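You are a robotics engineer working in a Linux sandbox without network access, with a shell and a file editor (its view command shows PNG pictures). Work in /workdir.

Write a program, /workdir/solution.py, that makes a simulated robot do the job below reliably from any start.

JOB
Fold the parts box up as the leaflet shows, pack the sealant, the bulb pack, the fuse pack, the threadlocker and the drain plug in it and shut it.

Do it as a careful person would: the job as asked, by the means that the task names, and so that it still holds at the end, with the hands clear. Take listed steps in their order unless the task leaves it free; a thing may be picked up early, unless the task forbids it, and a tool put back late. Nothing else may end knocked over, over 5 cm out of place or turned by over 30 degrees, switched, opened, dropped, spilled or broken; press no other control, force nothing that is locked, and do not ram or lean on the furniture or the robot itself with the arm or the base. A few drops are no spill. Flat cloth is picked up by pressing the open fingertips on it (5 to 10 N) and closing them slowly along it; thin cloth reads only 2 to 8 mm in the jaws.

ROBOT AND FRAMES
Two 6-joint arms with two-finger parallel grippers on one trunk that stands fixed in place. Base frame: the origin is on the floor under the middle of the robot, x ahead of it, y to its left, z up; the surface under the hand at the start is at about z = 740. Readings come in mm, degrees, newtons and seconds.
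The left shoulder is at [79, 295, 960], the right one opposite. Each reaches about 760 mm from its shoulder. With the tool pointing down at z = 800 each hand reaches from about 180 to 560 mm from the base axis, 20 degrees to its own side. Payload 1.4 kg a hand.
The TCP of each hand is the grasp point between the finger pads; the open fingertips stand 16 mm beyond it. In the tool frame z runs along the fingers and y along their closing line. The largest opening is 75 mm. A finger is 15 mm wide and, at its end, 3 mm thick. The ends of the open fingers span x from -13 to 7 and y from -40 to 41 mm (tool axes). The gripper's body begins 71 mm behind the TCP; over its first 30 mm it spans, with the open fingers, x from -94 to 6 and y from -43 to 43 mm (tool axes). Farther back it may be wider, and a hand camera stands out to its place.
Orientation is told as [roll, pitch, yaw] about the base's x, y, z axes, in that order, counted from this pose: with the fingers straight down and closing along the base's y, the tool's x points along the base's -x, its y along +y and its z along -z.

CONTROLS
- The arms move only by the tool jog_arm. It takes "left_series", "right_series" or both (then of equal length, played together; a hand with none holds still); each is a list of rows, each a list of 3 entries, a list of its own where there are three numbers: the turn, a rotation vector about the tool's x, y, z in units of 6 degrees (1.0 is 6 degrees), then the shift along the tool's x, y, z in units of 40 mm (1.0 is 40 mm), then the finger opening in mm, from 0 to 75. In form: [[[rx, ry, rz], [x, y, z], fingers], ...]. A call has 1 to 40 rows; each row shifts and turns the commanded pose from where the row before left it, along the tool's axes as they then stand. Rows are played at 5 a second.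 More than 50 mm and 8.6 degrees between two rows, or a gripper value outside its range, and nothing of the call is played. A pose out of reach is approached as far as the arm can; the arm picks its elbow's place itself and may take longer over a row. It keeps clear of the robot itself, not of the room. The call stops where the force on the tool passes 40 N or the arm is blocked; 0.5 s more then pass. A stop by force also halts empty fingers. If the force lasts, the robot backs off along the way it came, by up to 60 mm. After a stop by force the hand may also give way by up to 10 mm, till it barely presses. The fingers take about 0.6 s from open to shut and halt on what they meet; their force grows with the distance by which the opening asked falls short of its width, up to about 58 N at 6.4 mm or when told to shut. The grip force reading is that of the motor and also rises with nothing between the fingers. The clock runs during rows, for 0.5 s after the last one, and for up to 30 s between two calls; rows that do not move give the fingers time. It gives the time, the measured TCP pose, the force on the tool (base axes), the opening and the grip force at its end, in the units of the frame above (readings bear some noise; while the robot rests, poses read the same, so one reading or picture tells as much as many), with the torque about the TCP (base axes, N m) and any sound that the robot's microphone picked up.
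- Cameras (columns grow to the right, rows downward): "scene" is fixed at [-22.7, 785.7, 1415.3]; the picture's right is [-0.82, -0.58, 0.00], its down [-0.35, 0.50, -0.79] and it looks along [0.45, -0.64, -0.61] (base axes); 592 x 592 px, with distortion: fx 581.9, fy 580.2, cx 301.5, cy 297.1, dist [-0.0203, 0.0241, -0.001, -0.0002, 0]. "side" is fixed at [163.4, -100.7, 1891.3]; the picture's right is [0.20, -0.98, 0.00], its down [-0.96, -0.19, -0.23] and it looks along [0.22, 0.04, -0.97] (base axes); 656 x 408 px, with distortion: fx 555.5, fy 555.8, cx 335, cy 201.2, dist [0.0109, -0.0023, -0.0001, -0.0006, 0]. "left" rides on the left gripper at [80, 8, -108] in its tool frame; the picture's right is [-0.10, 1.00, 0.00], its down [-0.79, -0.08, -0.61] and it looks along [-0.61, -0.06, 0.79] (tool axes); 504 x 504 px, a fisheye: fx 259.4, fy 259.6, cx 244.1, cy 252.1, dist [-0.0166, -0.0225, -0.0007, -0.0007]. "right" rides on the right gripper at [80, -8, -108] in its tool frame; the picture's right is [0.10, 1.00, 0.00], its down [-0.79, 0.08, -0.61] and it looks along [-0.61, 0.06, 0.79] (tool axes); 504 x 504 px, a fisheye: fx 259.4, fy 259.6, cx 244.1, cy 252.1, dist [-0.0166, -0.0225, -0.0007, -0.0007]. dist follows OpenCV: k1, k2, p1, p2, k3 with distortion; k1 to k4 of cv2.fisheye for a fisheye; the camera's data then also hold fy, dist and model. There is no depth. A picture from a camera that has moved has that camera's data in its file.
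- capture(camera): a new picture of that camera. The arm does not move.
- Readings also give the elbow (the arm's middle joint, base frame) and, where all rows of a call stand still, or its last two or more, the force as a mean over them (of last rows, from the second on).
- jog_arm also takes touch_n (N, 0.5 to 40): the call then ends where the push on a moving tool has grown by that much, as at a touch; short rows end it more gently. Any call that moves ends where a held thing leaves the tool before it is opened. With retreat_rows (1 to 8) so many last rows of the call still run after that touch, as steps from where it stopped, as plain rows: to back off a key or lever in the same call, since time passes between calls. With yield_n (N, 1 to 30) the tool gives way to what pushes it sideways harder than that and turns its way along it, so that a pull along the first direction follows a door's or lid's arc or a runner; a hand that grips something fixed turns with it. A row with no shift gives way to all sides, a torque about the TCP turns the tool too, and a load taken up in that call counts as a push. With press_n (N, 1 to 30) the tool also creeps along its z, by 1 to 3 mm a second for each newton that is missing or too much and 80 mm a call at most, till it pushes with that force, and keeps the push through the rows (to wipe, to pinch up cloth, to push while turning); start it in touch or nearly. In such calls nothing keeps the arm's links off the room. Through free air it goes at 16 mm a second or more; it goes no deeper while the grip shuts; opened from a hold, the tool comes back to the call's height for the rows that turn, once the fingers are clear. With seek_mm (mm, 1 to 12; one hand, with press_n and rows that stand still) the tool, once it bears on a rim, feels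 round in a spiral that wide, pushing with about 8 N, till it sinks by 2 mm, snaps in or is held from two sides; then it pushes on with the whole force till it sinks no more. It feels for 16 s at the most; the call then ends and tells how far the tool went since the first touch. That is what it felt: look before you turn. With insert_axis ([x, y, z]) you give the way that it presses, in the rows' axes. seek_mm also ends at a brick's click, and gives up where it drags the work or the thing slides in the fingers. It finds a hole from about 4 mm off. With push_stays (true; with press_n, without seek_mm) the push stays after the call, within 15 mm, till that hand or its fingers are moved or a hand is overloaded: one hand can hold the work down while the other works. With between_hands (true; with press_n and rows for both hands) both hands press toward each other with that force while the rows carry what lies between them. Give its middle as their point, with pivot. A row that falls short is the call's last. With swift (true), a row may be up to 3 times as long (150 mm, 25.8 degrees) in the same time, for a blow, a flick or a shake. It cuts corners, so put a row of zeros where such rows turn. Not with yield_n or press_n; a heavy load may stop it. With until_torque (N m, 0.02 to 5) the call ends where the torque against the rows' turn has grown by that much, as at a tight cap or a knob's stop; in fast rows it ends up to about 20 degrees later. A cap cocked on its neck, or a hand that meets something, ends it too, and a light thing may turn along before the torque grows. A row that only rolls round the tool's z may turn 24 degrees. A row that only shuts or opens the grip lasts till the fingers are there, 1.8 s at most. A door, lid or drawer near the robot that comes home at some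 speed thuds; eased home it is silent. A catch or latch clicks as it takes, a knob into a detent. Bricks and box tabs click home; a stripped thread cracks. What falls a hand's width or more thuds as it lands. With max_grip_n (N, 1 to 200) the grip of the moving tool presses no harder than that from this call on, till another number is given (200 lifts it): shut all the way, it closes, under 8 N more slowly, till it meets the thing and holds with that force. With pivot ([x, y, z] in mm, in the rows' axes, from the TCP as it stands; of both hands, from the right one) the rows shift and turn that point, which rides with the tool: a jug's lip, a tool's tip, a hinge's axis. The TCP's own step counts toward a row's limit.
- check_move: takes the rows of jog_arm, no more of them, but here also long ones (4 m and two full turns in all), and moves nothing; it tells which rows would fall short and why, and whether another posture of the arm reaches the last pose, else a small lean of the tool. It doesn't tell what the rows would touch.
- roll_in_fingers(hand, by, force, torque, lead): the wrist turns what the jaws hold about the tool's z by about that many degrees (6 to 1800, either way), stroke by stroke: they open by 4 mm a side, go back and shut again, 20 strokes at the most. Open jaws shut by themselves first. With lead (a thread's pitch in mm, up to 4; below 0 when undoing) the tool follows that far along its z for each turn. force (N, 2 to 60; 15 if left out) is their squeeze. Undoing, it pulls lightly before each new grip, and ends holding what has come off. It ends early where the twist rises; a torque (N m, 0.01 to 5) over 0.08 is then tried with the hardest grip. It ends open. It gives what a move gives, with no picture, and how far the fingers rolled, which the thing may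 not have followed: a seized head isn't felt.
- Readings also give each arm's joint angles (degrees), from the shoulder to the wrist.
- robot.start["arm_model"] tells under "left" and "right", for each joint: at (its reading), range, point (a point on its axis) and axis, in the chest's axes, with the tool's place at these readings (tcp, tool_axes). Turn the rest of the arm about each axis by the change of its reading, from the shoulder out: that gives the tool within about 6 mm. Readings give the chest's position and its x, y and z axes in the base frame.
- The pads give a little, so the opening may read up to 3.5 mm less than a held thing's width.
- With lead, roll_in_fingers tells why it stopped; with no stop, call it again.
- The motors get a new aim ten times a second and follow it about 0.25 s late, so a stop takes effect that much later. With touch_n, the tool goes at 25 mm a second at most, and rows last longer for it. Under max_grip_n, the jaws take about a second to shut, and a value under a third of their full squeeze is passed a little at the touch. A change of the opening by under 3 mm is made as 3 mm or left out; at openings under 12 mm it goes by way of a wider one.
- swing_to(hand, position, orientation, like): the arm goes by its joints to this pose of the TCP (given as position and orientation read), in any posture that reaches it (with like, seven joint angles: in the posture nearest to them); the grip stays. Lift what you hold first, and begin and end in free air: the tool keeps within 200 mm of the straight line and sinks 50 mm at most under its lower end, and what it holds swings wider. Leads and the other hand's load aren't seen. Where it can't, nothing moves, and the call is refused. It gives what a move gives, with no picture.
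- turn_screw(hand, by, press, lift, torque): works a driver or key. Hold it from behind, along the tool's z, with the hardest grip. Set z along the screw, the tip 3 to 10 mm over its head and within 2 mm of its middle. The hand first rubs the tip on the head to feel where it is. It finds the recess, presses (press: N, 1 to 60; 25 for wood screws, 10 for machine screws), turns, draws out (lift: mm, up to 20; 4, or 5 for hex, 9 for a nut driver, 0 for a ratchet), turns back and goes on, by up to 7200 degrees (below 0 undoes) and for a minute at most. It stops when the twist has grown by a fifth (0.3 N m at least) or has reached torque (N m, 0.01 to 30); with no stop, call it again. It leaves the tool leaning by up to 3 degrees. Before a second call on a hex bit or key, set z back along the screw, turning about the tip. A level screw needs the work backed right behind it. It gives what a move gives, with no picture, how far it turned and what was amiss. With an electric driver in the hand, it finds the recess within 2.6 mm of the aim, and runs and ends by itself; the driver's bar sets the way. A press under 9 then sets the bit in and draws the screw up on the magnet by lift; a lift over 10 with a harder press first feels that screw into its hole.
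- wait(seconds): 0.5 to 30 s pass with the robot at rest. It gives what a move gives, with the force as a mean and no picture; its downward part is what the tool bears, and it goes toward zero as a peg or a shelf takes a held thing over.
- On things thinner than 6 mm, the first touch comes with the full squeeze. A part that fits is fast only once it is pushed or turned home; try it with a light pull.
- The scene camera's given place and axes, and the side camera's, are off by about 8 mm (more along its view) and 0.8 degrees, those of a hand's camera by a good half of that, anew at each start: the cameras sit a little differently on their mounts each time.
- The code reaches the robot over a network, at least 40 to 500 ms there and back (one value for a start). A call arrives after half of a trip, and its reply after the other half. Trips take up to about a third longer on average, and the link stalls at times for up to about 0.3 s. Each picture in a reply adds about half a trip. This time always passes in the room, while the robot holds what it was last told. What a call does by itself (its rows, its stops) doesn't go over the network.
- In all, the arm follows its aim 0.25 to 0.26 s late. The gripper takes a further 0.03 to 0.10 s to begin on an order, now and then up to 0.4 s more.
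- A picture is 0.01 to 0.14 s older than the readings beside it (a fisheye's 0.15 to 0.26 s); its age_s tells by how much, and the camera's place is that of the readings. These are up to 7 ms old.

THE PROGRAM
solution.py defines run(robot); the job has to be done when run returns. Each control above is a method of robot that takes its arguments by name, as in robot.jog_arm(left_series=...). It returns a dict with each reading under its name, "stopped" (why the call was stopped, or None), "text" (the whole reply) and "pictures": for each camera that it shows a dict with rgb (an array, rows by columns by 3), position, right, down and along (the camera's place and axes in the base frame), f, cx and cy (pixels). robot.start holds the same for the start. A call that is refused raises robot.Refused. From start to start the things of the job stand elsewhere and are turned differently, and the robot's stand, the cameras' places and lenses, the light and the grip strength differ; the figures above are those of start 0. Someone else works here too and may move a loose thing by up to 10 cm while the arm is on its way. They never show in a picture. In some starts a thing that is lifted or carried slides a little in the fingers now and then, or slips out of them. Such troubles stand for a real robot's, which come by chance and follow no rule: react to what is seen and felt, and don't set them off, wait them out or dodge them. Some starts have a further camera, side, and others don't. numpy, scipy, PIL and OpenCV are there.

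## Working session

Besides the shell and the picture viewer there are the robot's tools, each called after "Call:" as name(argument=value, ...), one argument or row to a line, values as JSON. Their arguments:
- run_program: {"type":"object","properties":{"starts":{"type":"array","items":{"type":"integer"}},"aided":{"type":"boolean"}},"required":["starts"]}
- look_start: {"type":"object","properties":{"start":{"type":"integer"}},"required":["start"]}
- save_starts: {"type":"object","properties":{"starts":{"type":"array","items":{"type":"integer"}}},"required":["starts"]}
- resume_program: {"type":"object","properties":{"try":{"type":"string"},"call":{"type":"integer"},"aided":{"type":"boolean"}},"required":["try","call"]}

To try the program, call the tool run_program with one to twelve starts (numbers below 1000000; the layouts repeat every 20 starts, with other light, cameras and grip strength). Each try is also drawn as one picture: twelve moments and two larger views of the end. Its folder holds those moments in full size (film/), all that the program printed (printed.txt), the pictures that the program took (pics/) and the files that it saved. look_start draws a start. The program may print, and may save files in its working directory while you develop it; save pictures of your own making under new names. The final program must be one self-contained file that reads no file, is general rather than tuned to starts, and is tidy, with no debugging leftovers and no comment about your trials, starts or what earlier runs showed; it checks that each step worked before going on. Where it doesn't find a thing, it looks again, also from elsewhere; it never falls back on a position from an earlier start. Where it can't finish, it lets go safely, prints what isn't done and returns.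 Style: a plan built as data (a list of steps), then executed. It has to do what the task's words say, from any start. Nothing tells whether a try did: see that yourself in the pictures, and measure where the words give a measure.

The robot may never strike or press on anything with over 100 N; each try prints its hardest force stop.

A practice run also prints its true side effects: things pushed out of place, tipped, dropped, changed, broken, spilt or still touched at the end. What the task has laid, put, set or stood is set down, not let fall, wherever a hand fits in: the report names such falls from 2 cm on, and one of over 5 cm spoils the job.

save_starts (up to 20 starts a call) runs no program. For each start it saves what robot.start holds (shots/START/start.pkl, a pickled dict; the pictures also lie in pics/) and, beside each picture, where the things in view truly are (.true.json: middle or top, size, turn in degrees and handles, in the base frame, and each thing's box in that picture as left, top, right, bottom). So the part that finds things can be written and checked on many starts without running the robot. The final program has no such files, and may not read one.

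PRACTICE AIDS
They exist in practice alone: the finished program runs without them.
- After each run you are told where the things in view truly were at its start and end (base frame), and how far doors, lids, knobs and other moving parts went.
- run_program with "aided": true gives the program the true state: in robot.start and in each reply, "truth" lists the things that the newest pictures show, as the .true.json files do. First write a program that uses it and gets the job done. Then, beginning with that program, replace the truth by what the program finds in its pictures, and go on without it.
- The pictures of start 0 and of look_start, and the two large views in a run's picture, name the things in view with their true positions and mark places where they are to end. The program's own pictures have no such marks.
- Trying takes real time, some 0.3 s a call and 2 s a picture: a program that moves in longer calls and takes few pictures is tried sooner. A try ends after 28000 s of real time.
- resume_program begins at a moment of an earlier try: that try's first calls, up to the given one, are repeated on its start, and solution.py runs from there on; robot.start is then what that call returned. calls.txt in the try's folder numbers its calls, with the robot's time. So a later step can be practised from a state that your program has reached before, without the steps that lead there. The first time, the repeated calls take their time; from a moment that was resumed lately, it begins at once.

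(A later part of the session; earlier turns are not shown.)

```bash
cd /workdir/dev; cat >> proto.py <<'E'
def park(f,arm):
    f.bench.travel(arm,Way(hand_pose((330,330*arm.side,940))))
def shift_item(b,arm,p,yaw,to):
    P=lambda p,z,g=None:Way(hand_pose((*p,740+z),yaw),g)
    b.travel(arm,P(p,60,75));b.move(arm,P(p,4),step=15);b.move(arm,P(p,4,0),still=3,max_grip_n=10)
    b.move(arm,P(p,16),P(to,16),P(to,4),step=25);b.move(arm,P(to,4,75),still=2,max_grip_n=200);b.move(arm,P(to,70),step=30)
E
cat > ../solution.py <<'E'
import sys; sys.path.insert(0,'/workdir/dev')
from proto import *
def run(robot,pose=None):
    tap,b,f=begin(robot,pose);R,L=f.front,f.back
    try:
        park(f,L);shift_item(b,R,(421,-202),12,(340,-450))
        f.drag(R,375,-30,0);f.see('f')
        f.break_crease(R,'wall top',0,0,15,reach=57.8,angle=54);f.see('f',WT=10,IW=10)
        f.break_crease(R,'far side',-40,90,15);f.see('f',FS=21)
        f.break_crease(R,'near side',-40,90,15,angle=42);f.see('f',NS=21)
        park(f,R)
        f.break_crease(L,'far wing',10,-90,15);f.see('b',FW=21)
        f.break_crease(L,'near wing',10,-90,15,angle=42);f.see('b',NW=21)
        f.break_crease(L,'flap',0,0,15);f.see('b',flap=21)
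        f.hold(L,0,60)
        f.fold_over(R,'far side',-55,90,38,0,160);f.see('f',FS=85)
        f.fold_over(R,'near side',-55,90,38,0,160);f.see('f',NS=85)
    finally: tap.save()
E
sed -i "s/^def short(n): .*/def short(n): return {'far wing':'FWi','near wing':'NWi'}.get(n) or (''.join(w[0] for w in n.split()).upper() if ' ' in n else n)/" lib.py; sed -i 's/FW=21/FWi=21/;s/NW=21/NWi=21/' ../solution.py
python3 dry.py
```

```text
-- 
time 165.2
```

Call:
run_program(
  starts=[0],
  aided=true,
)

```text
start 0: the program crashed; ended at 45 s after 20 calls; force stops 0; side effects: none; picture: runs/021_start0/film.png
truly, at the start (base frame, mm): parts box middle [379.0, 64.0, 741.0], turned 3.0 degrees; sealant middle [486.0, -311.0, 751.0], turned 105.0 degrees; parts box inside top [379.0, 66.0, 743.0], turned 3.0 degrees; bulb pack middle [421.0, -202.0, 751.0], turned 12.0 degrees; fuse pack middle [570.0, -217.0, 749.0], turned -45.0 degrees; threadlocker middle [595.0, 478.0, 750.0], turned -70.0 degrees; drain plug middle [497.0, 384.0, 751.0], turned 11.0 degrees; parts box back wall middle [373.0, 172.0, 741.0], turned to -0.0 degrees (shut 90.0, open 0.0); parts box lid middle [367.0, 275.0, 741.0], turned to 0.0 degrees (shut 90.0, open 0.0); parts box left lid wing middle [250.0, 272.0, 741.0], turned to 0.0 degrees (shut 90.0, open 0.0); parts box left back ear middle [245.0, 164.0, 741.0], turned to 0.0 degrees (shut 90.0, open 0.0); parts box lid flap middle [362.0, 373.0, 741.0], turned to 0.0 degrees (shut 90.0, open 0.0); parts box right lid wing middle [484.0, 285.0, 741.0], turned to 0.0 degrees (shut 90.0, open 0.0); parts box right back ear middle [501.0, 179.0, 741.0], turned to 0.0 degrees (shut 90.0, open 0.0); parts box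 left side middle [251.0, 57.0, 741.0], turned to 0.0 degrees (shut 90.0, open 0.0); parts box right side middle [507.0, 71.0, 741.0], turned to 0.0 degrees (shut 90.0, open 0.0)
truly, at the end (base frame, mm): parts box middle [379.0, -6.0, 742.0], turned 3.0 degrees; sealant middle [486.0, -311.0, 751.0], turned 105.0 degrees; parts box inside top [379.0, -4.0, 743.0], turned 3.0 degrees; bulb pack middle [340.0, -451.0, 751.0], turned 12.0 degrees; fuse pack middle [570.0, -217.0, 749.0], turned -45.0 degrees; threadlocker middle [595.0, 478.0, 750.0], turned -70.0 degrees; drain plug middle [497.0, 384.0, 751.0], turned 11.0 degrees; parts box inner wall middle [386.0, -172.0, 751.0], turned to 10.5 degrees (shut 90.0, open 0.0); parts box wall top middle [385.0, -144.0, 742.0], turned to 8.7 degrees (shut 90.0, open 0.0); parts box front wall middle [383.0, -114.0, 742.0], turned to -0.1 degrees (shut 90.0, open 0.0); parts box left front ear middle [255.0, -119.0, 742.0], turned to 0.0 degrees (shut 90.0, open 0.0); parts box right front ear middle [511.0, -108.0, 742.0], turned to 0.0 degrees (shut 90.0, open 0.0); parts box left side middle [251.0, -12.0, 742.0], turned to 0.0 degrees (shut 90.0, open 0.0); parts box right side middle [507.0, 0.0, 742.0], turned to 0.0 degrees (shut 90.0, open 0.0); parts box lid flap middle [365.0, 303.0, 741.0], turned to 0.0 degrees (shut 90.0, open 0.0); parts box lid middle [369.0, 205.0, 741.0], turned to 0.0 degrees (shut 90.0, open 0.0)
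truly, parts that move: parts box back wall turns from 90 (shut) to 0 (open) degrees: -0 at the start, -0 to -0 on the way, 0 at the end; parts box lid turns from 90 (shut) to 0 (open) degrees: 0 at the start, 0 to 0 on the way, 0 at the end; parts box left lid wing turns from 90 (shut) to 0 (open) degrees: 0 at the start, 0 to 0 on the way, 0 at the end; parts box left back ear turns from 90 (shut) to 0 (open) degrees: 0 at the start, 0 to 0 on the way, 0 at the end; parts box lid flap turns from 90 (shut) to 0 (open) degrees: 0 at the start, 0 to 0 on the way, 0 at the end; parts box right lid wing turns from 90 (shut) to 0 (open) degrees: 0 at the start, 0 to 0 on the way, 0 at the end; parts box right back ear turns from 90 (shut) to 0 (open) degrees: 0 at the start, 0 to 0 on the way, 0 at the end; parts box left side turns from 90 (shut) to 0 (open) degrees: 0 at the start, 0 to 0 on the way, 0 at the end
Traceback (most recent call last):
  File "solution.py", line 9, in run
    f.break_crease(R,'far side',-40,90,15);f.see('f',FS=21)
    ~~~~~~~~~~~~~~^^^^^^^^^^^^^^^^^^^^^^^^
  File "/tmp/all_3211.py", line 514, in break_crease
    self.bench.travel(arm, rolled(0, wide, 50))
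    ~~~~~~~~~~~~~~~~~^^^^^^^^^^^^^^^^^^^^^^^^^^
  File "/tmp/all_3211.py", line 460, in travel
    route = self.route(arm, arm.joints(way.pose), max(opening, arm.opening))
                            ~~~~~~~~~~^^^^^^^^^^
  File "/tmp/all_3211.py", line 350, in joints
    raise Trouble(f"the {self.name} arm does not reach {np.round(pose[:3, 3])}")
lib.Trouble: the right arm does not reach [509. -37. 807.]
```

```bash
cd /workdir/dev; cat ../runs/021_start0/printed.txt | head -5; cat > tr.py <<'E'
from lib import *
import glob
run=sorted(glob.glob('/workdir/runs/'+(sys.argv[1] if sys.argv[1]!='-' else '')+'*'))[-1]
log=pickle.load(open(run+'/log.pkl','rb'));lo,hi=int(sys.argv[2]),int(sys.argv[3])
for i,(n,k,r) in enumerate(log):
    if lo<=i<=hi and n=='jog_arm':
        for h in SIDE:
            if h+'_series' in k:
                T=forward(SIDE[h],joints_for(SIDE[h],read_pose(r,h))[0]+CAL0[h][0])
                print(i,h[0],len(k[h+'_series']),'tip',apply(T,fingertip())-[0,0,740],'F',r[h+'_contact_force'],'w',r[h+'_grip_width'],r[h+'_finger_force'],r['stopped'] or '',r.get('sound',''))
E
python3 tr.py 021 8 20
cat > show.py <<'E'
import sys,pickle,cv2,numpy as np,glob
run=sorted(glob.glob('/workdir/runs/'+(sys.argv[1] if sys.argv[1]!='-' else '')+'*'))[-1]
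log=pickle.load(open(run+'/log.pkl','rb'));cams=sys.argv[2].split(',')
lo=int(sys.argv[3]) if len(sys.argv)>3 else 0;hi=int(sys.argv[4]) if len(sys.argv)>4 else 9999
W=int(sys.argv[5]) if len(sys.argv)>5 else 380
ims=[]
for i,(k,a,r) in enumerate(log):
    if k=='capture' and a['camera'] in cams and lo<=i<=hi:
        a=a['camera'];m=r['pictures'][a]['rgb'][:,:,::-1]
        if a=='scene' and 'start0' in run: m=m[170:450,220:500]
        if a=='side' and 'start0' in run: m=m[70:340,160:430]
        if a in('left','right'): m=m[::-1,::-1]
        m=cv2.resize(m,(W,W),interpolation=cv2.INTER_CUBIC).copy();cv2.putText(m,f'{i} {a}',(5,18),0,.6,(0,0,255),2);ims.append(m)
n=max(1,min(len(ims),1560//W))
while len(ims)%n: ims.append(ims[0]*0)
cv2.imwrite('/workdir/v/m.png',np.vstack([np.hstack(ims[i:i+n]) for i in range(0,len(ims),n)]))
E
```

```text
Traceback (most recent call last):
  File "/workdir/dev/tr.py", line 4, in <module>
    log=pickle.load(open(run+'/log.pkl','rb'));lo,hi=int(sys.argv[2]),int(sys.argv[3])
                    ~~~~^^^^^^^^^^^^^^^^^^^^^
FileNotFoundError: [Errno 2] No such file or directory: '/workdir/runs/021_start0/log.pkl'
```

```bash
cd /workdir/dev; sed -i "s/if not hasattr(s.r,'fake')/if not isinstance(s.r,Fake)/" lib.py; sed -i "s/s.fake=hasattr(tap.r,'fake')/s.fake=isinstance(tap.r,Fake)/" proto.py
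python3 - <<'E'
s=open('proto.py').read()
a=s.index("    def drag(");b=s.index("def begin(")
s=s[:a]+'''    def drag(s,arm,x,y,yaw,at=(0,0)):
        b=s.bench;loc=lambda z:hand_pose((*at,z),0,0)
        b.travel(arm,s.way(loc(50),75));b.move(arm,s.way(loc(10)),step=20);b.move(arm,s.way(loc(2)),s.way(loc(2),None,(0,0,-10)),step=4)
        goal=frame(rz(yaw),(x,y,740))@(MIRROR if s.box.mirrored else np.eye(4))
        for k in range(4):
            M=goal@inverse(s.box.pose);d=goal[:3,3]-s.box.pose[:3,3]
            if norm(d)<5 and abs(heading(M))<2: break
            b.move(arm,Way(M@arm.aim,None,vec(0,0,-10)+(3*d/norm(d))),step=8)
            s.box.pose=goal;s.peek(arm);s.see(arm.name)
        arm.aim=shifted(arm.pose,Z*3);s.raise_hand(arm,60)
'''+s[b:]
open('proto.py','w').write(s)
s=open('../solution.py').read()
s=s.replace("'far side',-40,90,15","'far side',-55,90,22")
open('../solution.py','w').write(s)
E
python3 dry.py
```

```text
-- 
time 166.2
```

Call:
run_program(
  starts=[0],
  aided=true,
)

```text
start 0: the program crashed; ended at 47 s after 27 calls; force stops 0; side effects: kit box roll is still touched; picture: runs/022_start0/film.png
truly, at the start (base frame, mm): parts box middle [379.0, 64.0, 741.0], turned 3.0 degrees; sealant middle [486.0, -311.0, 751.0], turned 105.0 degrees; parts box inside top [379.0, 66.0, 743.0], turned 3.0 degrees; bulb pack middle [421.0, -202.0, 751.0], turned 12.0 degrees; fuse pack middle [570.0, -217.0, 749.0], turned -45.0 degrees; threadlocker middle [595.0, 478.0, 750.0], turned -70.0 degrees; drain plug middle [497.0, 384.0, 751.0], turned 11.0 degrees; parts box back wall middle [373.0, 172.0, 741.0], turned to -0.0 degrees (shut 90.0, open 0.0); parts box lid middle [367.0, 275.0, 741.0], turned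 to 0.0 degrees (shut 90.0, open 0.0); parts box left lid wing middle [250.0, 272.0, 741.0], turned to 0.0 degrees (shut 90.0, open 0.0); parts box left back ear middle [245.0, 164.0, 741.0], turned to 0.0 degrees (shut 90.0, open 0.0); parts box lid flap middle [362.0, 373.0, 741.0], turned to 0.0 degrees (shut 90.0, open 0.0); parts box right lid wing middle [484.0, 285.0, 741.0], turned to 0.0 degrees (shut 90.0, open 0.0); parts box right back ear middle [501.0, 179.0, 741.0], turned to 0.0 degrees (shut 90.0, open 0.0); parts box left side middle [251.0, 57.0, 741.0], turned to 0.0 degrees (shut 90.0, open 0.0); parts box right side middle [507.0, 71.0, 741.0], turned to 0.0 degrees (shut 90.0, open 0.0)
truly, at the end (base frame, mm): parts box middle [374.0, -32.0, 742.0], turned 2.0 degrees; sealant middle [486.0, -311.0, 751.0], turned 105.0 degrees; parts box inside top [374.0, -30.0, 743.0], turned 2.0 degrees; bulb pack middle [340.0, -451.0, 751.0], turned 12.0 degrees; fuse pack middle [570.0, -217.0, 749.0], turned -45.0 degrees; threadlocker middle [595.0, 478.0, 750.0], turned -70.0 degrees; drain plug middle [497.0, 384.0, 751.0], turned 11.0 degrees; parts box wall top middle [378.0, -170.0, 742.0], turned to 10.2 degrees (shut 90.0, open 0.0); parts box inner wall middle [378.0, -198.0, 750.0], turned to 6.0 degrees (shut 90.0, open 0.0); parts box front wall middle [377.0, -140.0, 742.0], turned to -0.7 degrees (shut 90.0, open 0.0); parts box left front ear middle [249.0, -143.0, 742.0], turned to 0.0 degrees (shut 90.0, open 0.0); parts box right front ear middle [505.0, -136.0, 742.0], turned to 0.0 degrees (shut 90.0, open 0.0); parts box left side middle [246.0, -35.0, 742.0], turned to 0.0 degrees (shut 90.0, open 0.0); parts box right side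 middle [502.0, -28.0, 742.0], turned to 0.0 degrees (shut 90.0, open 0.0); parts box lid flap middle [366.0, 278.0, 742.0], turned to 0.0 degrees (shut 90.0, open 0.0); parts box back wall middle [371.0, 77.0, 742.0], turned to 0.0 degrees (shut 90.0, open 0.0)
truly, parts that move: parts box back wall turns from 90 (shut) to 0 (open) degrees: -0 at the start, -0 to -0 on the way, 0 at the end; parts box lid turns from 90 (shut) to 0 (open) degrees: 0 at the start, 0 to 0 on the way, 0 at the end; parts box left lid wing turns from 90 (shut) to 0 (open) degrees: 0 at the start, 0 to 0 on the way, 0 at the end; parts box left back ear turns from 90 (shut) to 0 (open) degrees: 0 at the start, 0 to 0 on the way, 0 at the end; parts box lid flap turns from 90 (shut) to 0 (open) degrees: 0 at the start, 0 to 0 on the way, 0 at the end; parts box right lid wing turns from 90 (shut) to 0 (open) degrees: 0 at the start, 0 to 0 on the way, 0 at the end; parts box right back ear turns from 90 (shut) to 0 (open) degrees: 0 at the start, 0 to 0 on the way, 0 at the end; parts box left side turns from 90 (shut) to 0 (open) degrees: 0 at the start, 0 to 0 on the way, 0 at the end
  peek [ 3.  -0.8  0.6] [5.3 7.9 7.3] 74.8 #12 {} [375. -30.] 0
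#13 {} [379. -14.] 3
  peek [ -1.3 -16.3   0.4] [4.7 5.8 9.1] 74.8 #15 {} [375. -30.] 0
#16 {} [375. -27.] 2
  peek [ -0.  -20.9   0.3] [4.7 6.4 7.6] 74.8 #18 {} [375. -30.] 0
#19 {} [374. -31.] 1
#21 {} [374. -31.] 1
Traceback (most recent call last):
  File "solution.py", line 8, in run
    f.break_crease(R,'wall top',0,0,15,reach=57.8,angle=54);f.see('f',WT=10,IW=10)
    ~~~~~~~~~~~~~~^^^^^^^^^^^^^^^^^^^^^^^^^^^^^^^^^^^^^^^^^
  File "/tmp/all_3278.py", line 519, in break_crease
    self.bench.move(arm, rolled(angle, wide, force=12), rolled(angle, wide), rolled(angle - 10, wide, 50), step=15, max_grip_n=200)
    ~~~~~~~~~~~~~~~^^^^^^^^^^^^^^^^^^^^^^^^^^^^^^^^^^^^^^^^^^^^^^^^^^^^^^^^^^^^^^^^^^^^^^^^^^^^^^^^^^^^^^^^^^^^^^^^^^^^^^^^^^^^^^^^
  File "/tmp/all_3278.py", line 465, in move
    self.hands.move({arm: ways}, **options)
    ~~~~~~~~~~~~~~~^^^^^^^^^^^^^^^^^^^^^^^^
  File "/tmp/all_3278.py", line 410, in move
    raise Trouble(f"a move was cut short: {reply['stopped'] or reply[short[0]]}")
lib.Trouble: a move was cut short: stopped in row 2 (right hand): the held thing left the tool; the commanded pose is now the measured one
```

```bash
cd /workdir/dev; python3 - <<'E'
s=open('../src/p4_motion.py').read()
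s=s.replace("""            new_opening = opening if way.opening is None else way.opening
""","""            new_opening = opening if way.opening is None else way.opening
            if new_opening > opening and opening == self.opening < self.width - 4:
                opening = max(new_opening, self.width)  # out of a grip the fingers open at once
""")
open('../src/p4_motion.py','w').write(s)
s=open('../src/p6_fold.py').read()
s=s.replace("""        self.bench.move(arm, rolled(angle, wide, force=12), rolled(angle, wide), rolled(angle - 10, wide, 50), step=15, max_grip_n=200)""",
"""        self.bench.move(arm, rolled(angle, tight, force=20, command=wide), rolled(angle, wide), rolled(angle - 10, wide, 50), step=15)""")
open('../src/p6_fold.py','w').write(s)
s=open('proto.py').read()
a=s.index("    def drag(");b=s.index("def begin(")
s=s[:a]+'''    def drag(s,goals,N=10):
        b=s.bench;spots={s.front:(0,-165),s.back:(0,308)}
        loc=lambda arm,z,F=0:s.way(hand_pose((*spots[arm],z),s.yaw_of(arm),15,at=vec(7,0,16)),60,(0,0,-F),vec(7,0,16))
        for arm in spots: b.travel(arm,loc(arm,50))
        b.hands.move({a:[loc(a,10)] for a in spots},step=20);b.hands.move({a:[loc(a,2),loc(a,2,N)] for a in spots},step=4)
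        for x,y,yaw in goals:
          goal=frame(rz(yaw),(x,y,740))@(MIRROR if s.box.mirrored else np.eye(4))
          for k in range(3):
            d=goal[:3,3]-s.box.pose[:3,3];M=goal@inverse(s.box.pose)
            if norm(d)<5 and abs(heading(M))<1.5: break
            n=int(max(norm(d)/7,abs(heading(M))/1.5))+1;paths={}
            for a in spots:
                Ts=[frame(None,d*i/n)@about(s.box.pose[:3,3],Z,heading(M)*i/n)@a.aim for i in range(n+1)]
                v=Ts[1][:3,3]-Ts[0][:3,3];paths[a]=[Way(T,None,vec(0,0,-N)+.55*N*v/norm(v),vec(7,0,16)) for T in Ts]
            b.hands.move(paths,step=20);s.box.pose=goal;s.see('side')
            if not s.fake: print([(s.tip(a),a.force) for a in spots])
        for a in spots: a.aim=shifted(a.pose,Z*3)
        b.hands.move({a:[Way(a.aim),Way(shifted(a.aim,Z*60))] for a in spots},step=20)
'''+s[b:]
open('proto.py','w').write(s)
s=open('../solution.py').read()
s=s.replace("f.drag(R,375,-30,0);f.see('f')","f.drag([(375,20,16),(375,-30,0)]);f.see('side');park(f,L)")
open('../solution.py','w').write(s)
E
python3 dry.py
```

```text
-- 
time 183.3
```

Call:
run_program(
  starts=[0],
  aided=true,
)

```text
start 0: the program crashed; ended at 92 s after 41 calls; force stops 0; side effects: none; picture: runs/023_start0/film.png
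truly, at the start (base frame, mm): parts box middle [379.0, 64.0, 741.0], turned 3.0 degrees; sealant middle [486.0, -311.0, 751.0], turned 105.0 degrees; parts box inside top [379.0, 66.0, 743.0], turned 3.0 degrees; bulb pack middle [421.0, -202.0, 751.0], turned 12.0 degrees; fuse pack middle [570.0, -217.0, 749.0], turned -45.0 degrees; threadlocker middle [595.0, 478.0, 750.0], turned -70.0 degrees; drain plug middle [497.0, 384.0, 751.0], turned 11.0 degrees; parts box back wall middle [373.0, 172.0, 741.0], turned to -0.0 degrees (shut 90.0, open 0.0); parts box lid middle [367.0, 275.0, 741.0], turned to 0.0 degrees (shut 90.0, open 0.0); parts box left lid wing middle [250.0, 272.0, 741.0], turned to 0.0 degrees (shut 90.0, open 0.0); parts box left back ear middle [245.0, 164.0, 741.0], turned to 0.0 degrees (shut 90.0, open 0.0); parts box lid flap middle [362.0, 373.0, 741.0], turned to 0.0 degrees (shut 90.0, open 0.0); parts box right lid wing middle [484.0, 285.0, 741.0], turned to 0.0 degrees (shut 90.0, open 0.0); parts box right back ear middle [501.0, 179.0, 741.0], turned to 0.0 degrees (shut 90.0, open 0.0); parts box left side middle [251.0, 57.0, 741.0], turned to 0.0 degrees (shut 90.0, open 0.0); parts box right side middle [507.0, 71.0, 741.0], turned to 0.0 degrees (shut 90.0, open 0.0)
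truly, at the end (base frame, mm): parts box middle [377.0, -29.0, 742.0], turned 1.0 degrees; sealant middle [486.0, -311.0, 751.0], turned 105.0 degrees; parts box inside top [377.0, -27.0, 743.0], turned 1.0 degrees; bulb pack middle [340.0, -450.0, 751.0], turned 12.0 degrees; fuse pack middle [570.0, -217.0, 749.0], turned -45.0 degrees; threadlocker middle [595.0, 478.0, 750.0], turned -70.0 degrees; drain plug middle [497.0, 384.0, 751.0], turned 11.0 degrees; parts box left side middle [249.0, -31.0, 742.0], turned to 0.0 degrees (shut 90.0, open 0.0); parts box left front ear middle [251.0, -138.0, 742.0], turned to 0.0 degrees (shut 90.0, open 0.0); parts box left back ear middle [247.0, 77.0, 742.0], turned to 0.0 degrees (shut 90.0, open 0.0); parts box front wall middle [379.0, -137.0, 742.0], turned to 0.0 degrees (shut 90.0, open 0.0); parts box wall top middle [379.0, -167.0, 742.0], turned to 7.9 degrees (shut 90.0, open 0.0); parts box inner wall middle [380.0, -195.0, 750.0], turned to 9.8 degrees (shut 90.0, open 0.0); parts box back wall middle [375.0, 80.0, 741.0], turned to -0.0 degrees (shut 90.0, open 0.0); parts box lid flap middle [371.0, 281.0, 742.0], turned to 0.0 degrees (shut 90.0, open 0.0); parts box left lid wing middle [255.0, 184.0, 742.0], turned to 0.0 degrees (shut 90.0, open 0.0)
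truly, parts that move: parts box back wall turns from 90 (shut) to 0 (open) degrees: -0 at the start, -0 to -0 on the way, -0 at the end; parts box lid turns from 90 (shut) to 0 (open) degrees: 0 at the start, 0 to 0 on the way, -0 at the end; parts box left lid wing turns from 90 (shut) to 0 (open) degrees: 0 at the start, 0 to 0 on the way, 0 at the end; parts box left back ear turns from 90 (shut) to 0 (open) degrees: 0 at the start, 0 to 0 on the way, 0 at the end; parts box lid flap turns from 90 (shut) to 0 (open) degrees: 0 at the start, 0 to 0 on the way, 0 at the end; parts box right lid wing turns from 90 (shut) to 0 (open) degrees: 0 at the start, 0 to 0 on the way, 0 at the end; parts box right back ear turns from 90 (shut) to 0 (open) degrees: 0 at the start, 0 to 0 on the way, 0 at the end; parts box left side turns from 90 (shut) to 0 (open) degrees: 0 at the start, 0 to 0 on the way, 0 at the end
#13 {} [374.  25.] 14
[(array([   5.9, -173.3,    0.6]), array([-0.9,  2.4,  5.9])), (array([-19.1, 295.1,   1.6]), array([4.6, 3.1, 6.5]))]
#15 {} [374.  22.] 15
[(array([   8.4, -173.9,    0.4]), array([-8.8,  0.3,  8.8])), (array([-23.7, 293.5,   1.8]), array([3.4, 3.5, 8.1]))]
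#17 {} [372. -18.] 6
[(array([ -14.1, -184.4,    0.6]), array([3.3, 3.9, 8.3])), (array([ 31.5, 277.4,   3. ]), array([-4.1,  1.1,  6.1]))]
#19 {} [372. -28.] 2
[(array([ -19.5, -185.4,    0.8]), array([4.5, 2.5, 6.4])), (array([ 38. , 275.9,   1.9]), array([-6.6,  1.6,  7.4]))]
#21 {} [374. -29.] 1
[(array([ -21.9, -185.1,    0.3]), array([5.4, 2.2, 8.6])), (array([ 41.4, 275.3,   1.3]), array([-6.9,  1.5,  7.2]))]
#23 {} [374. -29.] 1
#31 {'IW': 10, 'WT': 8} [375. -28.] 1
#38 {'WT': 8, 'IW': 10} [377. -29.] 1
Traceback (most recent call last):
  File "solution.py", line 10, in run
    f.break_crease(R,'near side',-40,90,15,angle=42);f.see('f',NS=21)
    ~~~~~~~~~~~~~~^^^^^^^^^^^^^^^^^^^^^^^^^^^^^^^^^^
  File "/tmp/all_3319.py", line 518, in break_crease
    self.bench.move(arm, rolled(0, wide), rolled(0, wide, force=24), step=4)
    ~~~~~~~~~~~~~~~^^^^^^^^^^^^^^^^^^^^^^^^^^^^^^^^^^^^^^^^^^^^^^^^^^^^^^^^^
  File "/tmp/all_3319.py", line 467, in move
    self.hands.move({arm: ways}, **options)
    ~~~~~~~~~~~~~~~^^^^^^^^^^^^^^^^^^^^^^^^
  File "/tmp/all_3319.py", line 412, in move
    raise Trouble(f"a move was cut short: {reply['stopped'] or reply[short[0]]}")
lib.Trouble: a move was cut short: row 5 (row 5: the arm would meet the robot's body; short by 23.0 mm and 4.0 degrees)
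```

```bash
cd /workdir/dev; python3 tr.py 023 24 41; python3 - <<'E'
from lib import *
log=pickle.load(open('/workdir/runs/023_start0/log.pkl','rb'))
for i in (26,27,28,29,33,34,35,36):
    r=log[i][2];T=forward(-1,joints_for(-1,read_pose(r,'right'))[0]+CAL0['right'][0]);w=r['right_grip_width']
    B=inverse(frame(rz(1),(375,-28,740)))
    print(i,r['right_moment'],[apply(B@T,fingertip(e,w)+[6,0,0]) for e in (1,-1)])
E
python3 show.py 023 right,side 20 41 500
```

```text
24 l 24 tip [329.4 331.2 200. ] F [-1.4, -0.5, -2.1] w 59.9 0.0  
25 r 25 tip [ 384.3 -191.    51.6] F [-2.4, -1.2, 1.0] w 72.9 0.1  
26 r 3 tip [ 381.3 -191.3    8.6] F [1.5, 0.3, 2.3] w 72.9 0.0  
27 r 6 tip [ 375.3 -196.8   -3.2] F [-0.1, 2.4, 24.7] w 72.6 0.1  
28 r 5 tip [ 377.5 -193.5   -2.3] F [-1.1, -0.8, 23.8] w 63.5 9.6  
29 r 9 tip [ 379.2 -181.1   21.7] F [-2.9, -5.6, 20.7] w 51.8 8.5  
30 r 10 tip [ 381.9 -181.2   74.6] F [3.3, 3.6, -1.3] w 72.9 0.0  
32 r 29 tip [504.4 -74.7  52.4] F [4.3, 1.4, 0.2] w 69.9 0.1  
33 r 3 tip [504.6 -75.2  10.6] F [0.0, 0.1, 1.1] w 69.9 0.2  
34 r 7 tip [503.2 -79.7  -2.8] F [-2.4, 0.0, 25.1] w 69.4 0.0  
35 r 5 tip [499.9 -78.7  -2.5] F [-1.6, -0.2, 21.1] w 59.7 11.6  
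36 r 12 tip [474.8 -81.7   4.8] F [-0.8, -0.1, 20.2] w 27.8 0.0  
37 r 11 tip [497.9 -73.   71.5] F [1.9, 1.6, -1.8] w 68.3 0.1  
39 r 8 tip [249.2 -63.7  51.4] F [4.2, 2.9, -0.6] w 68.3 0.0  
40 r 3 tip [246.5 -64.3   9.6] F [0.2, -0.7, 1.5] w 68.3 0.1  
41 r 6 tip [245.1 -64.9   0.6] F [1.2, -0.4, 11.7] w 68.0 0.0  
26 [-0.01, 0.09, 0.01] [array([  -2.2, -126.9,    9.2]), array([  -2.6, -199.6,    5. ])]
27 [-0.03, 0.01, 0.0] [array([  -8.8, -132.5,   -3.9]), array([  -8. , -205.1,   -5.3])]
28 [0.36, 0.0, 0.04] [array([  -6.5, -133.8,   -2.9]), array([  -5.9, -197.3,   -4.5])]
29 [0.25, -0.08, -0.01] [array([  -4.5, -138.4,    0.5]), array([  -4.2, -170.3,   41.2])]
33 [-0.08, 0.08, -0.03] [array([ 93.7, -55.1,  10.6]), array([163.5, -55. ,   6.2])]
34 [0.03, -0.65, -0.08] [array([ 92.6, -60.5,  -3.1]), array([161.9, -58.7,  -6.6])]
35 [-0.07, 0.53, 0.03] [array([ 94.1, -58.8,  -3.2]), array([153.8, -58.2,  -6.1])]
36 [0.06, -0.14, -0.07] [array([ 88.7, -61.2,  -4.8]), array([111.5, -60.9,  11.1])]
```

View /workdir/v/m.png

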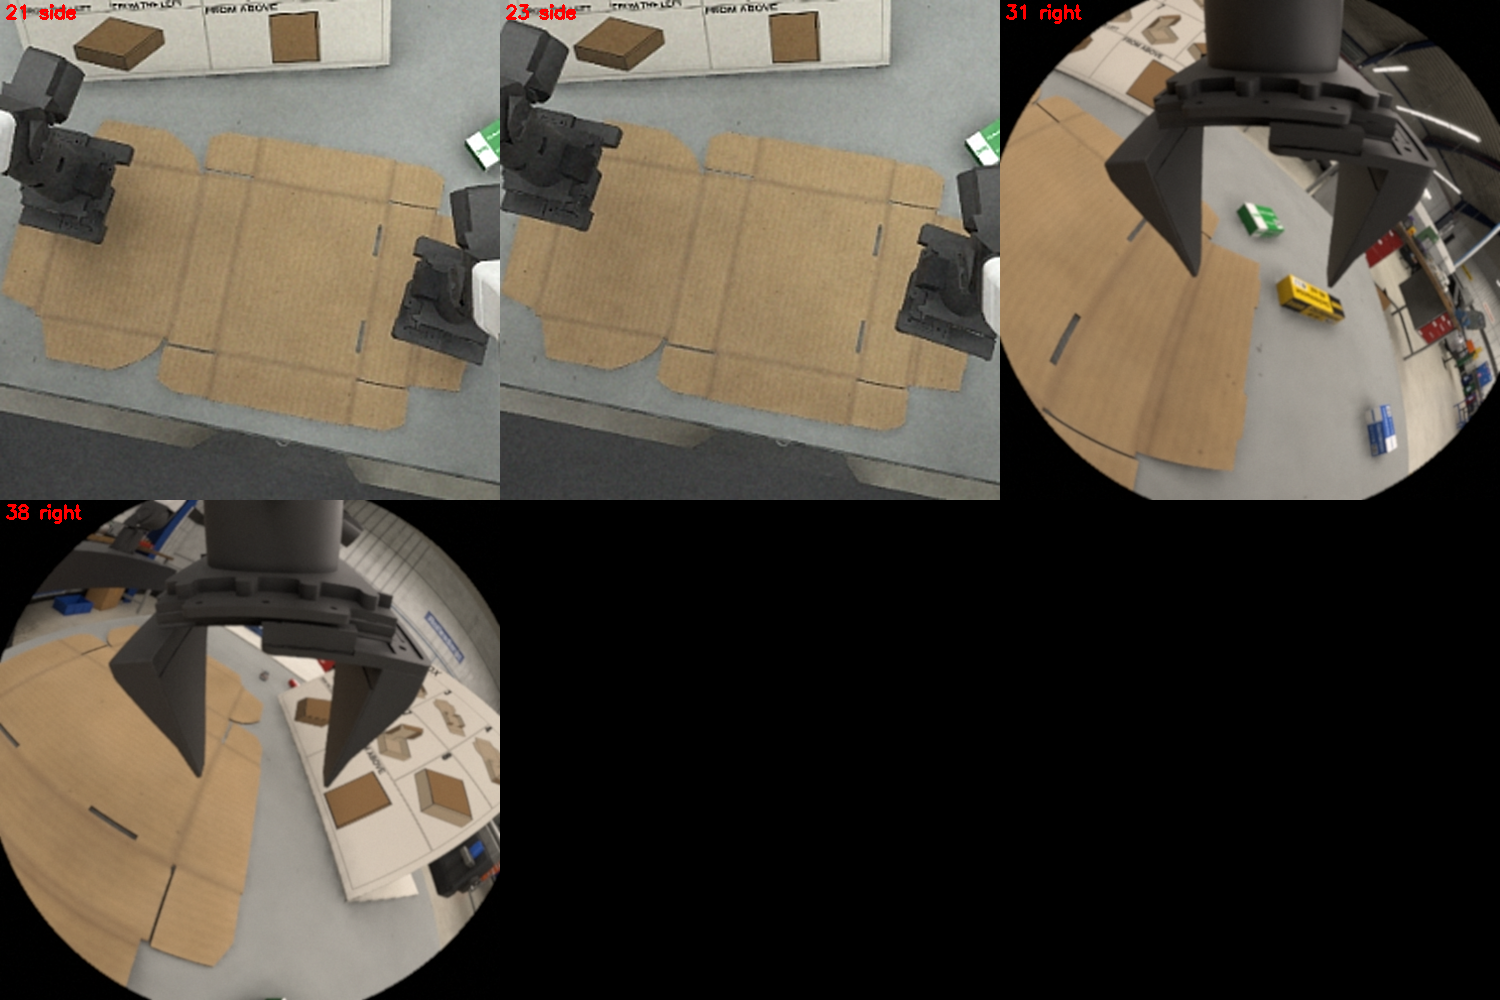

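```bash
cd /workdir/dev; python3 - <<'E'
from lib import *
log=pickle.load(open('/workdir/runs/023_start0/log.pkl','rb'))
T=read_pose(log[0][2],'right')
for i,(n,k,r) in enumerate(log):
    if n=='jog_arm':
        for t,p,g in k.get('right_series',[]):
            T=T@frame(turn(np.array(t)*6),np.array(p)*40)
            if i==41:
                q=joints_for(-1,T)[0];b=arm_balls(-1,q,g);d=[gap_to_block(x[None],*CHEST_PLATE) for x in b];j=np.argmin(d)
                print(T[:3,3],q,'gap',round(d[j],1),j,b[j], 'minx',(b[:45,0]-b[:45,3]).min().round())
print(log[41][2]['text'][:300])
E
```

```text
[244.7 -70.  759.5] [ 52.   22.6 133.6  11.4  81.6 -40.9] gap 30.1 7 [191.1  -8.1 832.2  11. ] minx 139.0
[244.6 -70.  756.5] [ 52.   23.2 133.7  10.6  81.6 -40.9] gap 30.1 7 [191.1  -8.1 829.2  11. ] minx 140.0
[244.6 -70.  753.5] [ 52.   23.8 133.9   9.9  81.6 -40.9] gap 30.1 7 [191.1  -8.1 826.2  11. ] minx 142.0
[224.8 -88.3 742.3] [ 52.   25.5 135.   12.5  80.2 -40.3] gap 16.4 7 [177.4 -21.7 815.1  11. ] minx 147.0
[ 207.1 -103.9  733.4] [ 52.   27.2 136.1  14.2  78.8 -39.8] gap 4.3 7 [165.3 -33.5 806.   11. ] minx 152.0
[ 189.3 -119.7  726.6] [ 52.   28.9 137.2  15.9  77.4 -39.2] gap -7.4 7 [153.1 -45.3 798.2  11. ] minx 137.0
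clock: 92.3
left_position: [331.5, 327.6, 957.7]
left_orientation: [-0.4, -0.7, 3.3]
left_contact_force: [-0.5, -0.3, -2.1]
left_moment: [-0.04, -0.08, -0.02]
left_grip_width: 59.9
left_finger_force: 0.0
left_joint angles: [-5.7, 9.3, 0.0, 99.5, 70.5, 89.6, -2.4]
left_elbow: [122.1, 305.9, 1221.1]
r
```

```bash
cd /workdir/dev; python3 - <<'E'
s=open('feas.py').read()
s=s.replace("""            arm.aim=w.pose
    def score""","""            arm.aim=w.pose
            q=joints_for(arm.side,w.pose)[0];q=q+np.degrees(jacobian(arm.side,q,w.at).T@np.asarray(w.force,float)/JOINT_STIFFNESS);b=arm_balls(arm.side,q,g)
            for key,v in (('cpl',gap_to_block(b,*CHEST_PLATE)),('carm',gap_to_balls(b,ob)),('cJ',joints_for(arm.side,forward(arm.side,q))[1])):
                if v<s.w.get(key,60): s.w[key]=v
    def score""").replace("s.w.get('bx',99)-6)","s.w.get('bx',99)-6,s.w.get('cpl',99)-16,s.w.get('carm',99)-20,s.w.get('cJ',99)*3)")
open('feas.py','w').write(s)
s=open('../src/p6_fold.py').read()
s=s.replace("def break_crease(self, arm, name, along, yaw, pitch=0, angle=45, reach=None):","def break_crease(self, arm, name, along, yaw, pitch=0, angle=45, reach=None, press=22, grip=13, tilt=3.5):")
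s=s.replace("by - 3.5","by - tilt").replace("force=24","force=press").replace("force=20","force=press").replace("max_grip_n=14","max_grip_n=grip")
s=s.replace("command, (0, 0, -force), at)","command, force * push, at)")
s=s.replace("        def rolled(","        push = vec(0.3 * (out[0] < -0.5), 0, -1)\n\n        def rolled(")
s=s.replace("rolled(0, wide, 50))\n        self.bench.move(arm, rolled(0, wide, 9)","rolled(0, wide, 35))\n        self.bench.move(arm, rolled(0, wide, 9)")
open('../src/p6_fold.py','w').write(s)
E
cat > f1.py <<'E'
from feas import *
PL=[(x,y) for y in (-50,-10) for x in (360,390)]
H=lambda f,h:f.front if h=='R' else f.back
search('far pinch',lambda f,h,al,yw:f.break_crease(H(f,h),'far side',al*(1 if h=='L' else -1),yw,0),['RL',(60,30),(90,-90)],PL,3)
search('near pinch',lambda f,h,al,yw:f.break_crease(H(f,h),'near side',al*(1 if h=='L' else -1),yw,0,42),['RL',(60,30),(90,-90)],PL,3)
search('iw pinch',lambda f,al,p:f.break_crease(f.front,'wall top',al,0,p,54,57.8),[(-20,0,20),(0,)],PL,1)
search('farw pinch',lambda f,al,p,yw:f.break_crease(f.back,'far wing',al,yw,p),[(10,),(0,),(-90,90)],PL)
search('nearw pinch',lambda f,al,p,yw:f.break_crease(f.back,'near wing',al,yw,p,42),[(10,),(0,),(-90,90)],PL)
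E
python3 f1.py
```

```text
== far pinch
(360, -50) 32 ('R', 60, 90) J20 cJ20 tb49 bx46 | 17 ('R', 30, 90) J13 cJ13 tb49 bx46 | 6 ('R', 60, -90) J7 cJ7 tb49 bx46
(390, -50) 9 ('R', 60, -90) J9 cJ9 tb49 bx46 | 2 ('R', 30, -90) J5 cJ5 tb49 bx46 q[25, 41, 106, 9, 101, 113] | -13 ('R', 60, 90) J-3 cJ-3 tb49 bx46 q[27, 76, 26, 81, 88, -63]
(360, -10) 6 ('R', 60, 90) J7 cJ7 tb49 bx46 | -4 ('R', 60, -90) J2 cJ2 tb49 bx46 q[29, 38, 112, 6, 102, 116] | -9 ('L', 60, 90) J-0 cJ-0 tb49 bx46 q[31, 39, 109, 8, 103, 118]
(390, -10) -0 ('R', 60, -90) J4 cJ4 tb49 bx46 q[27, 42, 104, 10, 102, 114] | -5 ('L', 60, 90) J2 cJ2 tb49 bx46 q[29, 44, 101, 12, 103, 116] | -7 ('R', 30, -90) J0 cJ1 tb49 bx46 q[30, 44, 100, 13, 103, 118]
== near pinch
(360, -50) 3 ('R', 60, 90) J20 pl19 cpl19 cJ20 tb52 bx49 | 3 ('L', 60, -90) J10 pl19 cpl19 cJ10 tb52 bx49 | 3 ('R', 30, 90) J17 pl19 cpl19 cJ18 tb52 bx49
(390, -50) 20 ('R', 60, 90) J14 pl49 cpl49 cJ14 tb52 bx49 | 15 ('R', 30, 90) J12 pl49 cpl49 cJ12 tb52 bx49 | -3 ('L', 60, -90) J3 pl49 cpl49 cJ3 tb52 bx49 q[46, 69, 54, 85, 64, -51]
(360, -10) 3 ('L', 30, -90) J11 pl19 cpl19 cJ12 tb52 bx49 | 3 ('R', 30, 90) J14 pl19 cpl19 cJ14 tb52 bx49 | 3 ('R', 60, 90) J17 pl19 cpl19 cJ17 tb52 bx49
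(390, -10) 13 ('R', 60, 90) J11 pl49 cpl49 cJ11 tb52 bx49 | 9 ('L', 60, -90) J9 pl49 cpl49 cJ9 tb52 bx49 | 7 ('R', 30, 90) J7 pl49 cpl49 cJ8 tb52 bx49
== iw pinch
(360, -50) 17 (-20, 0) J12 cJ13 pl83 tb40 bx37
(390, -50) 9 (-20, 0) J9 cJ9 tb40 bx37
(360, -10) -1 (-20, 0) J4 cJ4 pl83 tb40 bx37 q[41, 66, 69, 84, 126, 54]
(390, -10) -10 (-20, 0) J-1 cJ-1 tb40 bx37 q[39, 71, 57, 89, 127, 52]
== farw pinch
(360, -50) 34 (10, 0, -90) J30 cJ30 tb46 bx43 | 27 (10, 0, 90) J18 cJ18 tb46 bx43
(390, -50) 34 (10, 0, -90) J23 cJ23 tb46 bx43 | 29 (10, 0, 90) J19 cJ19 tb46 bx43
(360, -10) 34 (10, 0, 90) J24 cJ24 tb46 bx43 | 34 (10, 0, -90) J32 cJ32 tb46 bx43
(390, -10) 34 (10, 0, 90) J24 cJ24 tb46 bx43 | 34 (10, 0, -90) J26 cJ26 tb46 bx43
== nearw pinch
(360, -50) 15 (10, 0, -90) J23 pl31 cpl31 cJ23 tb49 bx47 | 5 (10, 0, 90) J6 pl31 cpl28 cJ5 tb49 bx47
(390, -50) 27 (10, 0, -90) J18 pl61 cJ18 tb49 bx47 | 11 (10, 0, 90) J9 pl61 cJ8 tb49 bx47 cpl56
(360, -10) 15 (10, 0, -90) J23 pl31 cpl31 cJ23 tb49 bx47 | 15 (10, 0, 90) J15 pl31 cpl31 cJ15 tb49 bx47
(390, -10) 33 (10, 0, 90) J20 pl61 cJ19 tb49 bx47 cpl60 | 30 (10, 0, -90) J19 pl61 cJ19 tb49 bx47
```

```bash
cd /workdir/dev; cat > ../solution.py <<'E'
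import sys; sys.path.insert(0,'/workdir/dev')
from proto import *
def run(robot,pose=None):
    tap,b,f=begin(robot,pose);R,L=f.front,f.back
    def crack(arm,name,*a,**k):
        for n in range(3):
            f.break_crease(arm,name,*a,**k);f.see(arm.name,**{short(name):21})
            if f.box.angles[name]>5: return
    try:
        park(f,L);shift_item(b,R,(421,-202),12,(340,-450))
        f.drag([(368,-60,0)]);f.see('side');park(f,L)
        crack(R,'wall top',-20,0,0,reach=57.8,angle=54)
        crack(R,'far side',-60,90,0)
        crack(R,'near side',-60,90,0,angle=42)
        park(f,R)
        crack(L,'far wing',10,-90,0)
        crack(L,'near wing',10,-90,0,angle=42)
        crack(L,'flap',0,0,0)
        f.hold(L,0,60)
        f.fold_over(R,'far side',-55,90,38,0,160);f.see('f',FS=85)
        f.fold_over(R,'near side',-55,90,38,0,160);f.see('f',NS=85)
    except Trouble as e: print('TROUBLE',e)
    finally: tap.save()
E
python3 dry.py
```

```text
-- 
time 175.80000000000007
```

Call:
run_program(
  starts=[0],
  aided=true,
)

```text
start 0: the program ran to its end; ended at 202 s after 85 calls; force stops 0; side effects: kit box is still touched; picture: runs/024_start0/film.png
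truly, at the start (base frame, mm): parts box middle [379.0, 64.0, 741.0], turned 3.0 degrees; sealant middle [486.0, -311.0, 751.0], turned 105.0 degrees; parts box inside top [379.0, 66.0, 743.0], turned 3.0 degrees; bulb pack middle [421.0, -202.0, 751.0], turned 12.0 degrees; fuse pack middle [570.0, -217.0, 749.0], turned -45.0 degrees; threadlocker middle [595.0, 478.0, 750.0], turned -70.0 degrees; drain plug middle [497.0, 384.0, 751.0], turned 11.0 degrees; parts box back wall middle [373.0, 172.0, 741.0], turned to -0.0 degrees (shut 90.0, open 0.0); parts box lid middle [367.0, 275.0, 741.0], turned to 0.0 degrees (shut 90.0, open 0.0); parts box left lid wing middle [250.0, 272.0, 741.0], turned to 0.0 degrees (shut 90.0, open 0.0); parts box left back ear middle [245.0, 164.0, 741.0], turned to 0.0 degrees (shut 90.0, open 0.0); parts box lid flap middle [362.0, 373.0, 741.0], turned to 0.0 degrees (shut 90.0, open 0.0); parts box right lid wing middle [484.0, 285.0, 741.0], turned to 0.0 degrees (shut 90.0, open 0.0); parts box right back ear middle [501.0, 179.0, 741.0], turned to 0.0 degrees (shut 90.0, open 0.0); parts box left side middle [251.0, 57.0, 741.0], turned to 0.0 degrees (shut 90.0, open 0.0); parts box right side middle [507.0, 71.0, 741.0], turned to 0.0 degrees (shut 90.0, open 0.0)
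truly, at the end (base frame, mm): parts box middle [381.0, -38.0, 741.0], turned 0.0 degrees; sealant middle [486.0, -311.0, 751.0], turned 105.0 degrees; parts box inside top [381.0, -36.0, 743.0], turned 0.0 degrees; fuse pack middle [570.0, -217.0, 749.0], turned -45.0 degrees; threadlocker middle [595.0, 478.0, 750.0], turned -70.0 degrees; drain plug middle [497.0, 384.0, 751.0], turned 11.0 degrees; parts box back wall middle [381.0, 70.0, 741.0], turned to 0.0 degrees (shut 90.0, open 0.0); parts box left front ear middle [272.0, -146.0, 767.0], turned to -0.7 degrees (shut 90.0, open 0.0); parts box left side middle [272.0, -38.0, 767.0], turned to 73.8 degrees (shut 90.0, open 0.0); parts box right back ear middle [491.0, 70.0, 767.0], turned to -1.1 degrees (shut 90.0, open 0.0); parts box left back ear middle [272.0, 70.0, 767.0], turned to -0.7 degrees (shut 90.0, open 0.0); parts box right side middle [490.0, -38.0, 767.0], turned to 73.6 degrees (shut 90.0, open 0.0); parts box front wall middle [381.0, -146.0, 741.0], turned to -0.0 degrees (shut 90.0, open 0.0); parts box lid middle [381.0, 173.0, 741.0], turned to -0.0 degrees (shut 90.0, open 0.0); parts box wall top middle [382.0, -176.0, 742.0], turned to 7.3 degrees (shut 90.0, open 0.0); parts box inner wall middle [382.0, -205.0, 745.0], turned to -0.7 degrees (shut 90.0, open 0.0)
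truly, parts that move: parts box back wall turns from 90 (shut) to 0 (open) degrees: -0 at the start, -0.1 to -0 on the way, 0 at the end; parts box lid turns from 90 (shut) to 0 (open) degrees: 0 at the start, 0 to 0 on the way, -0 at the end; parts box left lid wing turns from 90 (shut) to 0 (open) degrees: 0 at the start, 0 to 43.1 on the way, 18.1 at the end; parts box left back ear turns from 90 (shut) to 0 (open) degrees: 0 at the start, -8.7 to 0 on the way, -0.7 at the end; parts box lid flap turns from 90 (shut) to 0 (open) degrees: 0 at the start, 0 to 42 on the way, 18 at the end; parts box right lid wing turns from 90 (shut) to 0 (open) degrees: 0 at the start, 0 to 12 on the way, 12 at the end; parts box right back ear turns from 90 (shut) to 0 (open) degrees: 0 at the start, -3.4 to 0 on the way, -1.1 at the end; parts box left side turns from 90 (shut) to 0 (open) degrees: 0 at the start, 0 to 138.5 on the way, 73.8 at the end
#13 {} [373. -32.] 0
[(array([ -12. , -191.9,    0.4]), array([4.8, 5.3, 7.6])), (array([ -6.2, 264.9,   1. ]), array([-3.3,  2.9,  7.2]))]
#15 {} [370. -46.] 1
[(array([ -20.1, -200.8,   -1.6]), array([1.7, 5.9, 5.8])), (array([ -4. , 260.8,   1. ]), array([0. , 5.1, 9. ]))]
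#17 {} [371. -57.] 1
[(array([ -26.2, -201.5,   -1.6]), array([1.9, 5.5, 5.9])), (array([ -2.5, 253.3,   1.3]), array([-2.8,  4.3,  8.6]))]
#19 {} [371. -57.] 1
#27 {} [371. -38.] 0
#34 {'WT': 7} [372. -36.] 0
#41 {'FS': 14, 'WT': 7} [373. -36.] 1
#48 {'NS': 18, 'WT': 7} [378. -36.] 1
#56 {'FWi': 12, 'FS': 14} [378. -36.] 1
#63 {'NWi': 18, 'FWi': 12, 'NS': 18, 'WT': 7} [382. -37.] 0
#70 {'flap': 18, 'FWi': 12, 'NWi': 18, 'WT': 7} [382. -38.] 0
  peek [ 45.2 -48.9  22.1] [ 1.7 -0.5  7.1] 57.0 #77 {'FFE': -4, 'FS': 136, 'FBE': -3, 'WT': 7} [382. -38.] 0
#79 {'FFE': -1, 'FS': 74, 'FBE': -1, 'NS': 18, 'WT': 7} [381. -38.] 0
  peek [-47.6 -49.4  22.5] [-3.8 -2.1  8.3] 57.0 #83 {'NFE': -9, 'NS': 138, 'NBE': -9, 'WT': 7, 'FBE': -1, 'FS': 74} [381. -38.] 0
#85 {'NS': 74, 'FBE': -1, 'FS': 74, 'WT': 7} [381. -38.] 0
```

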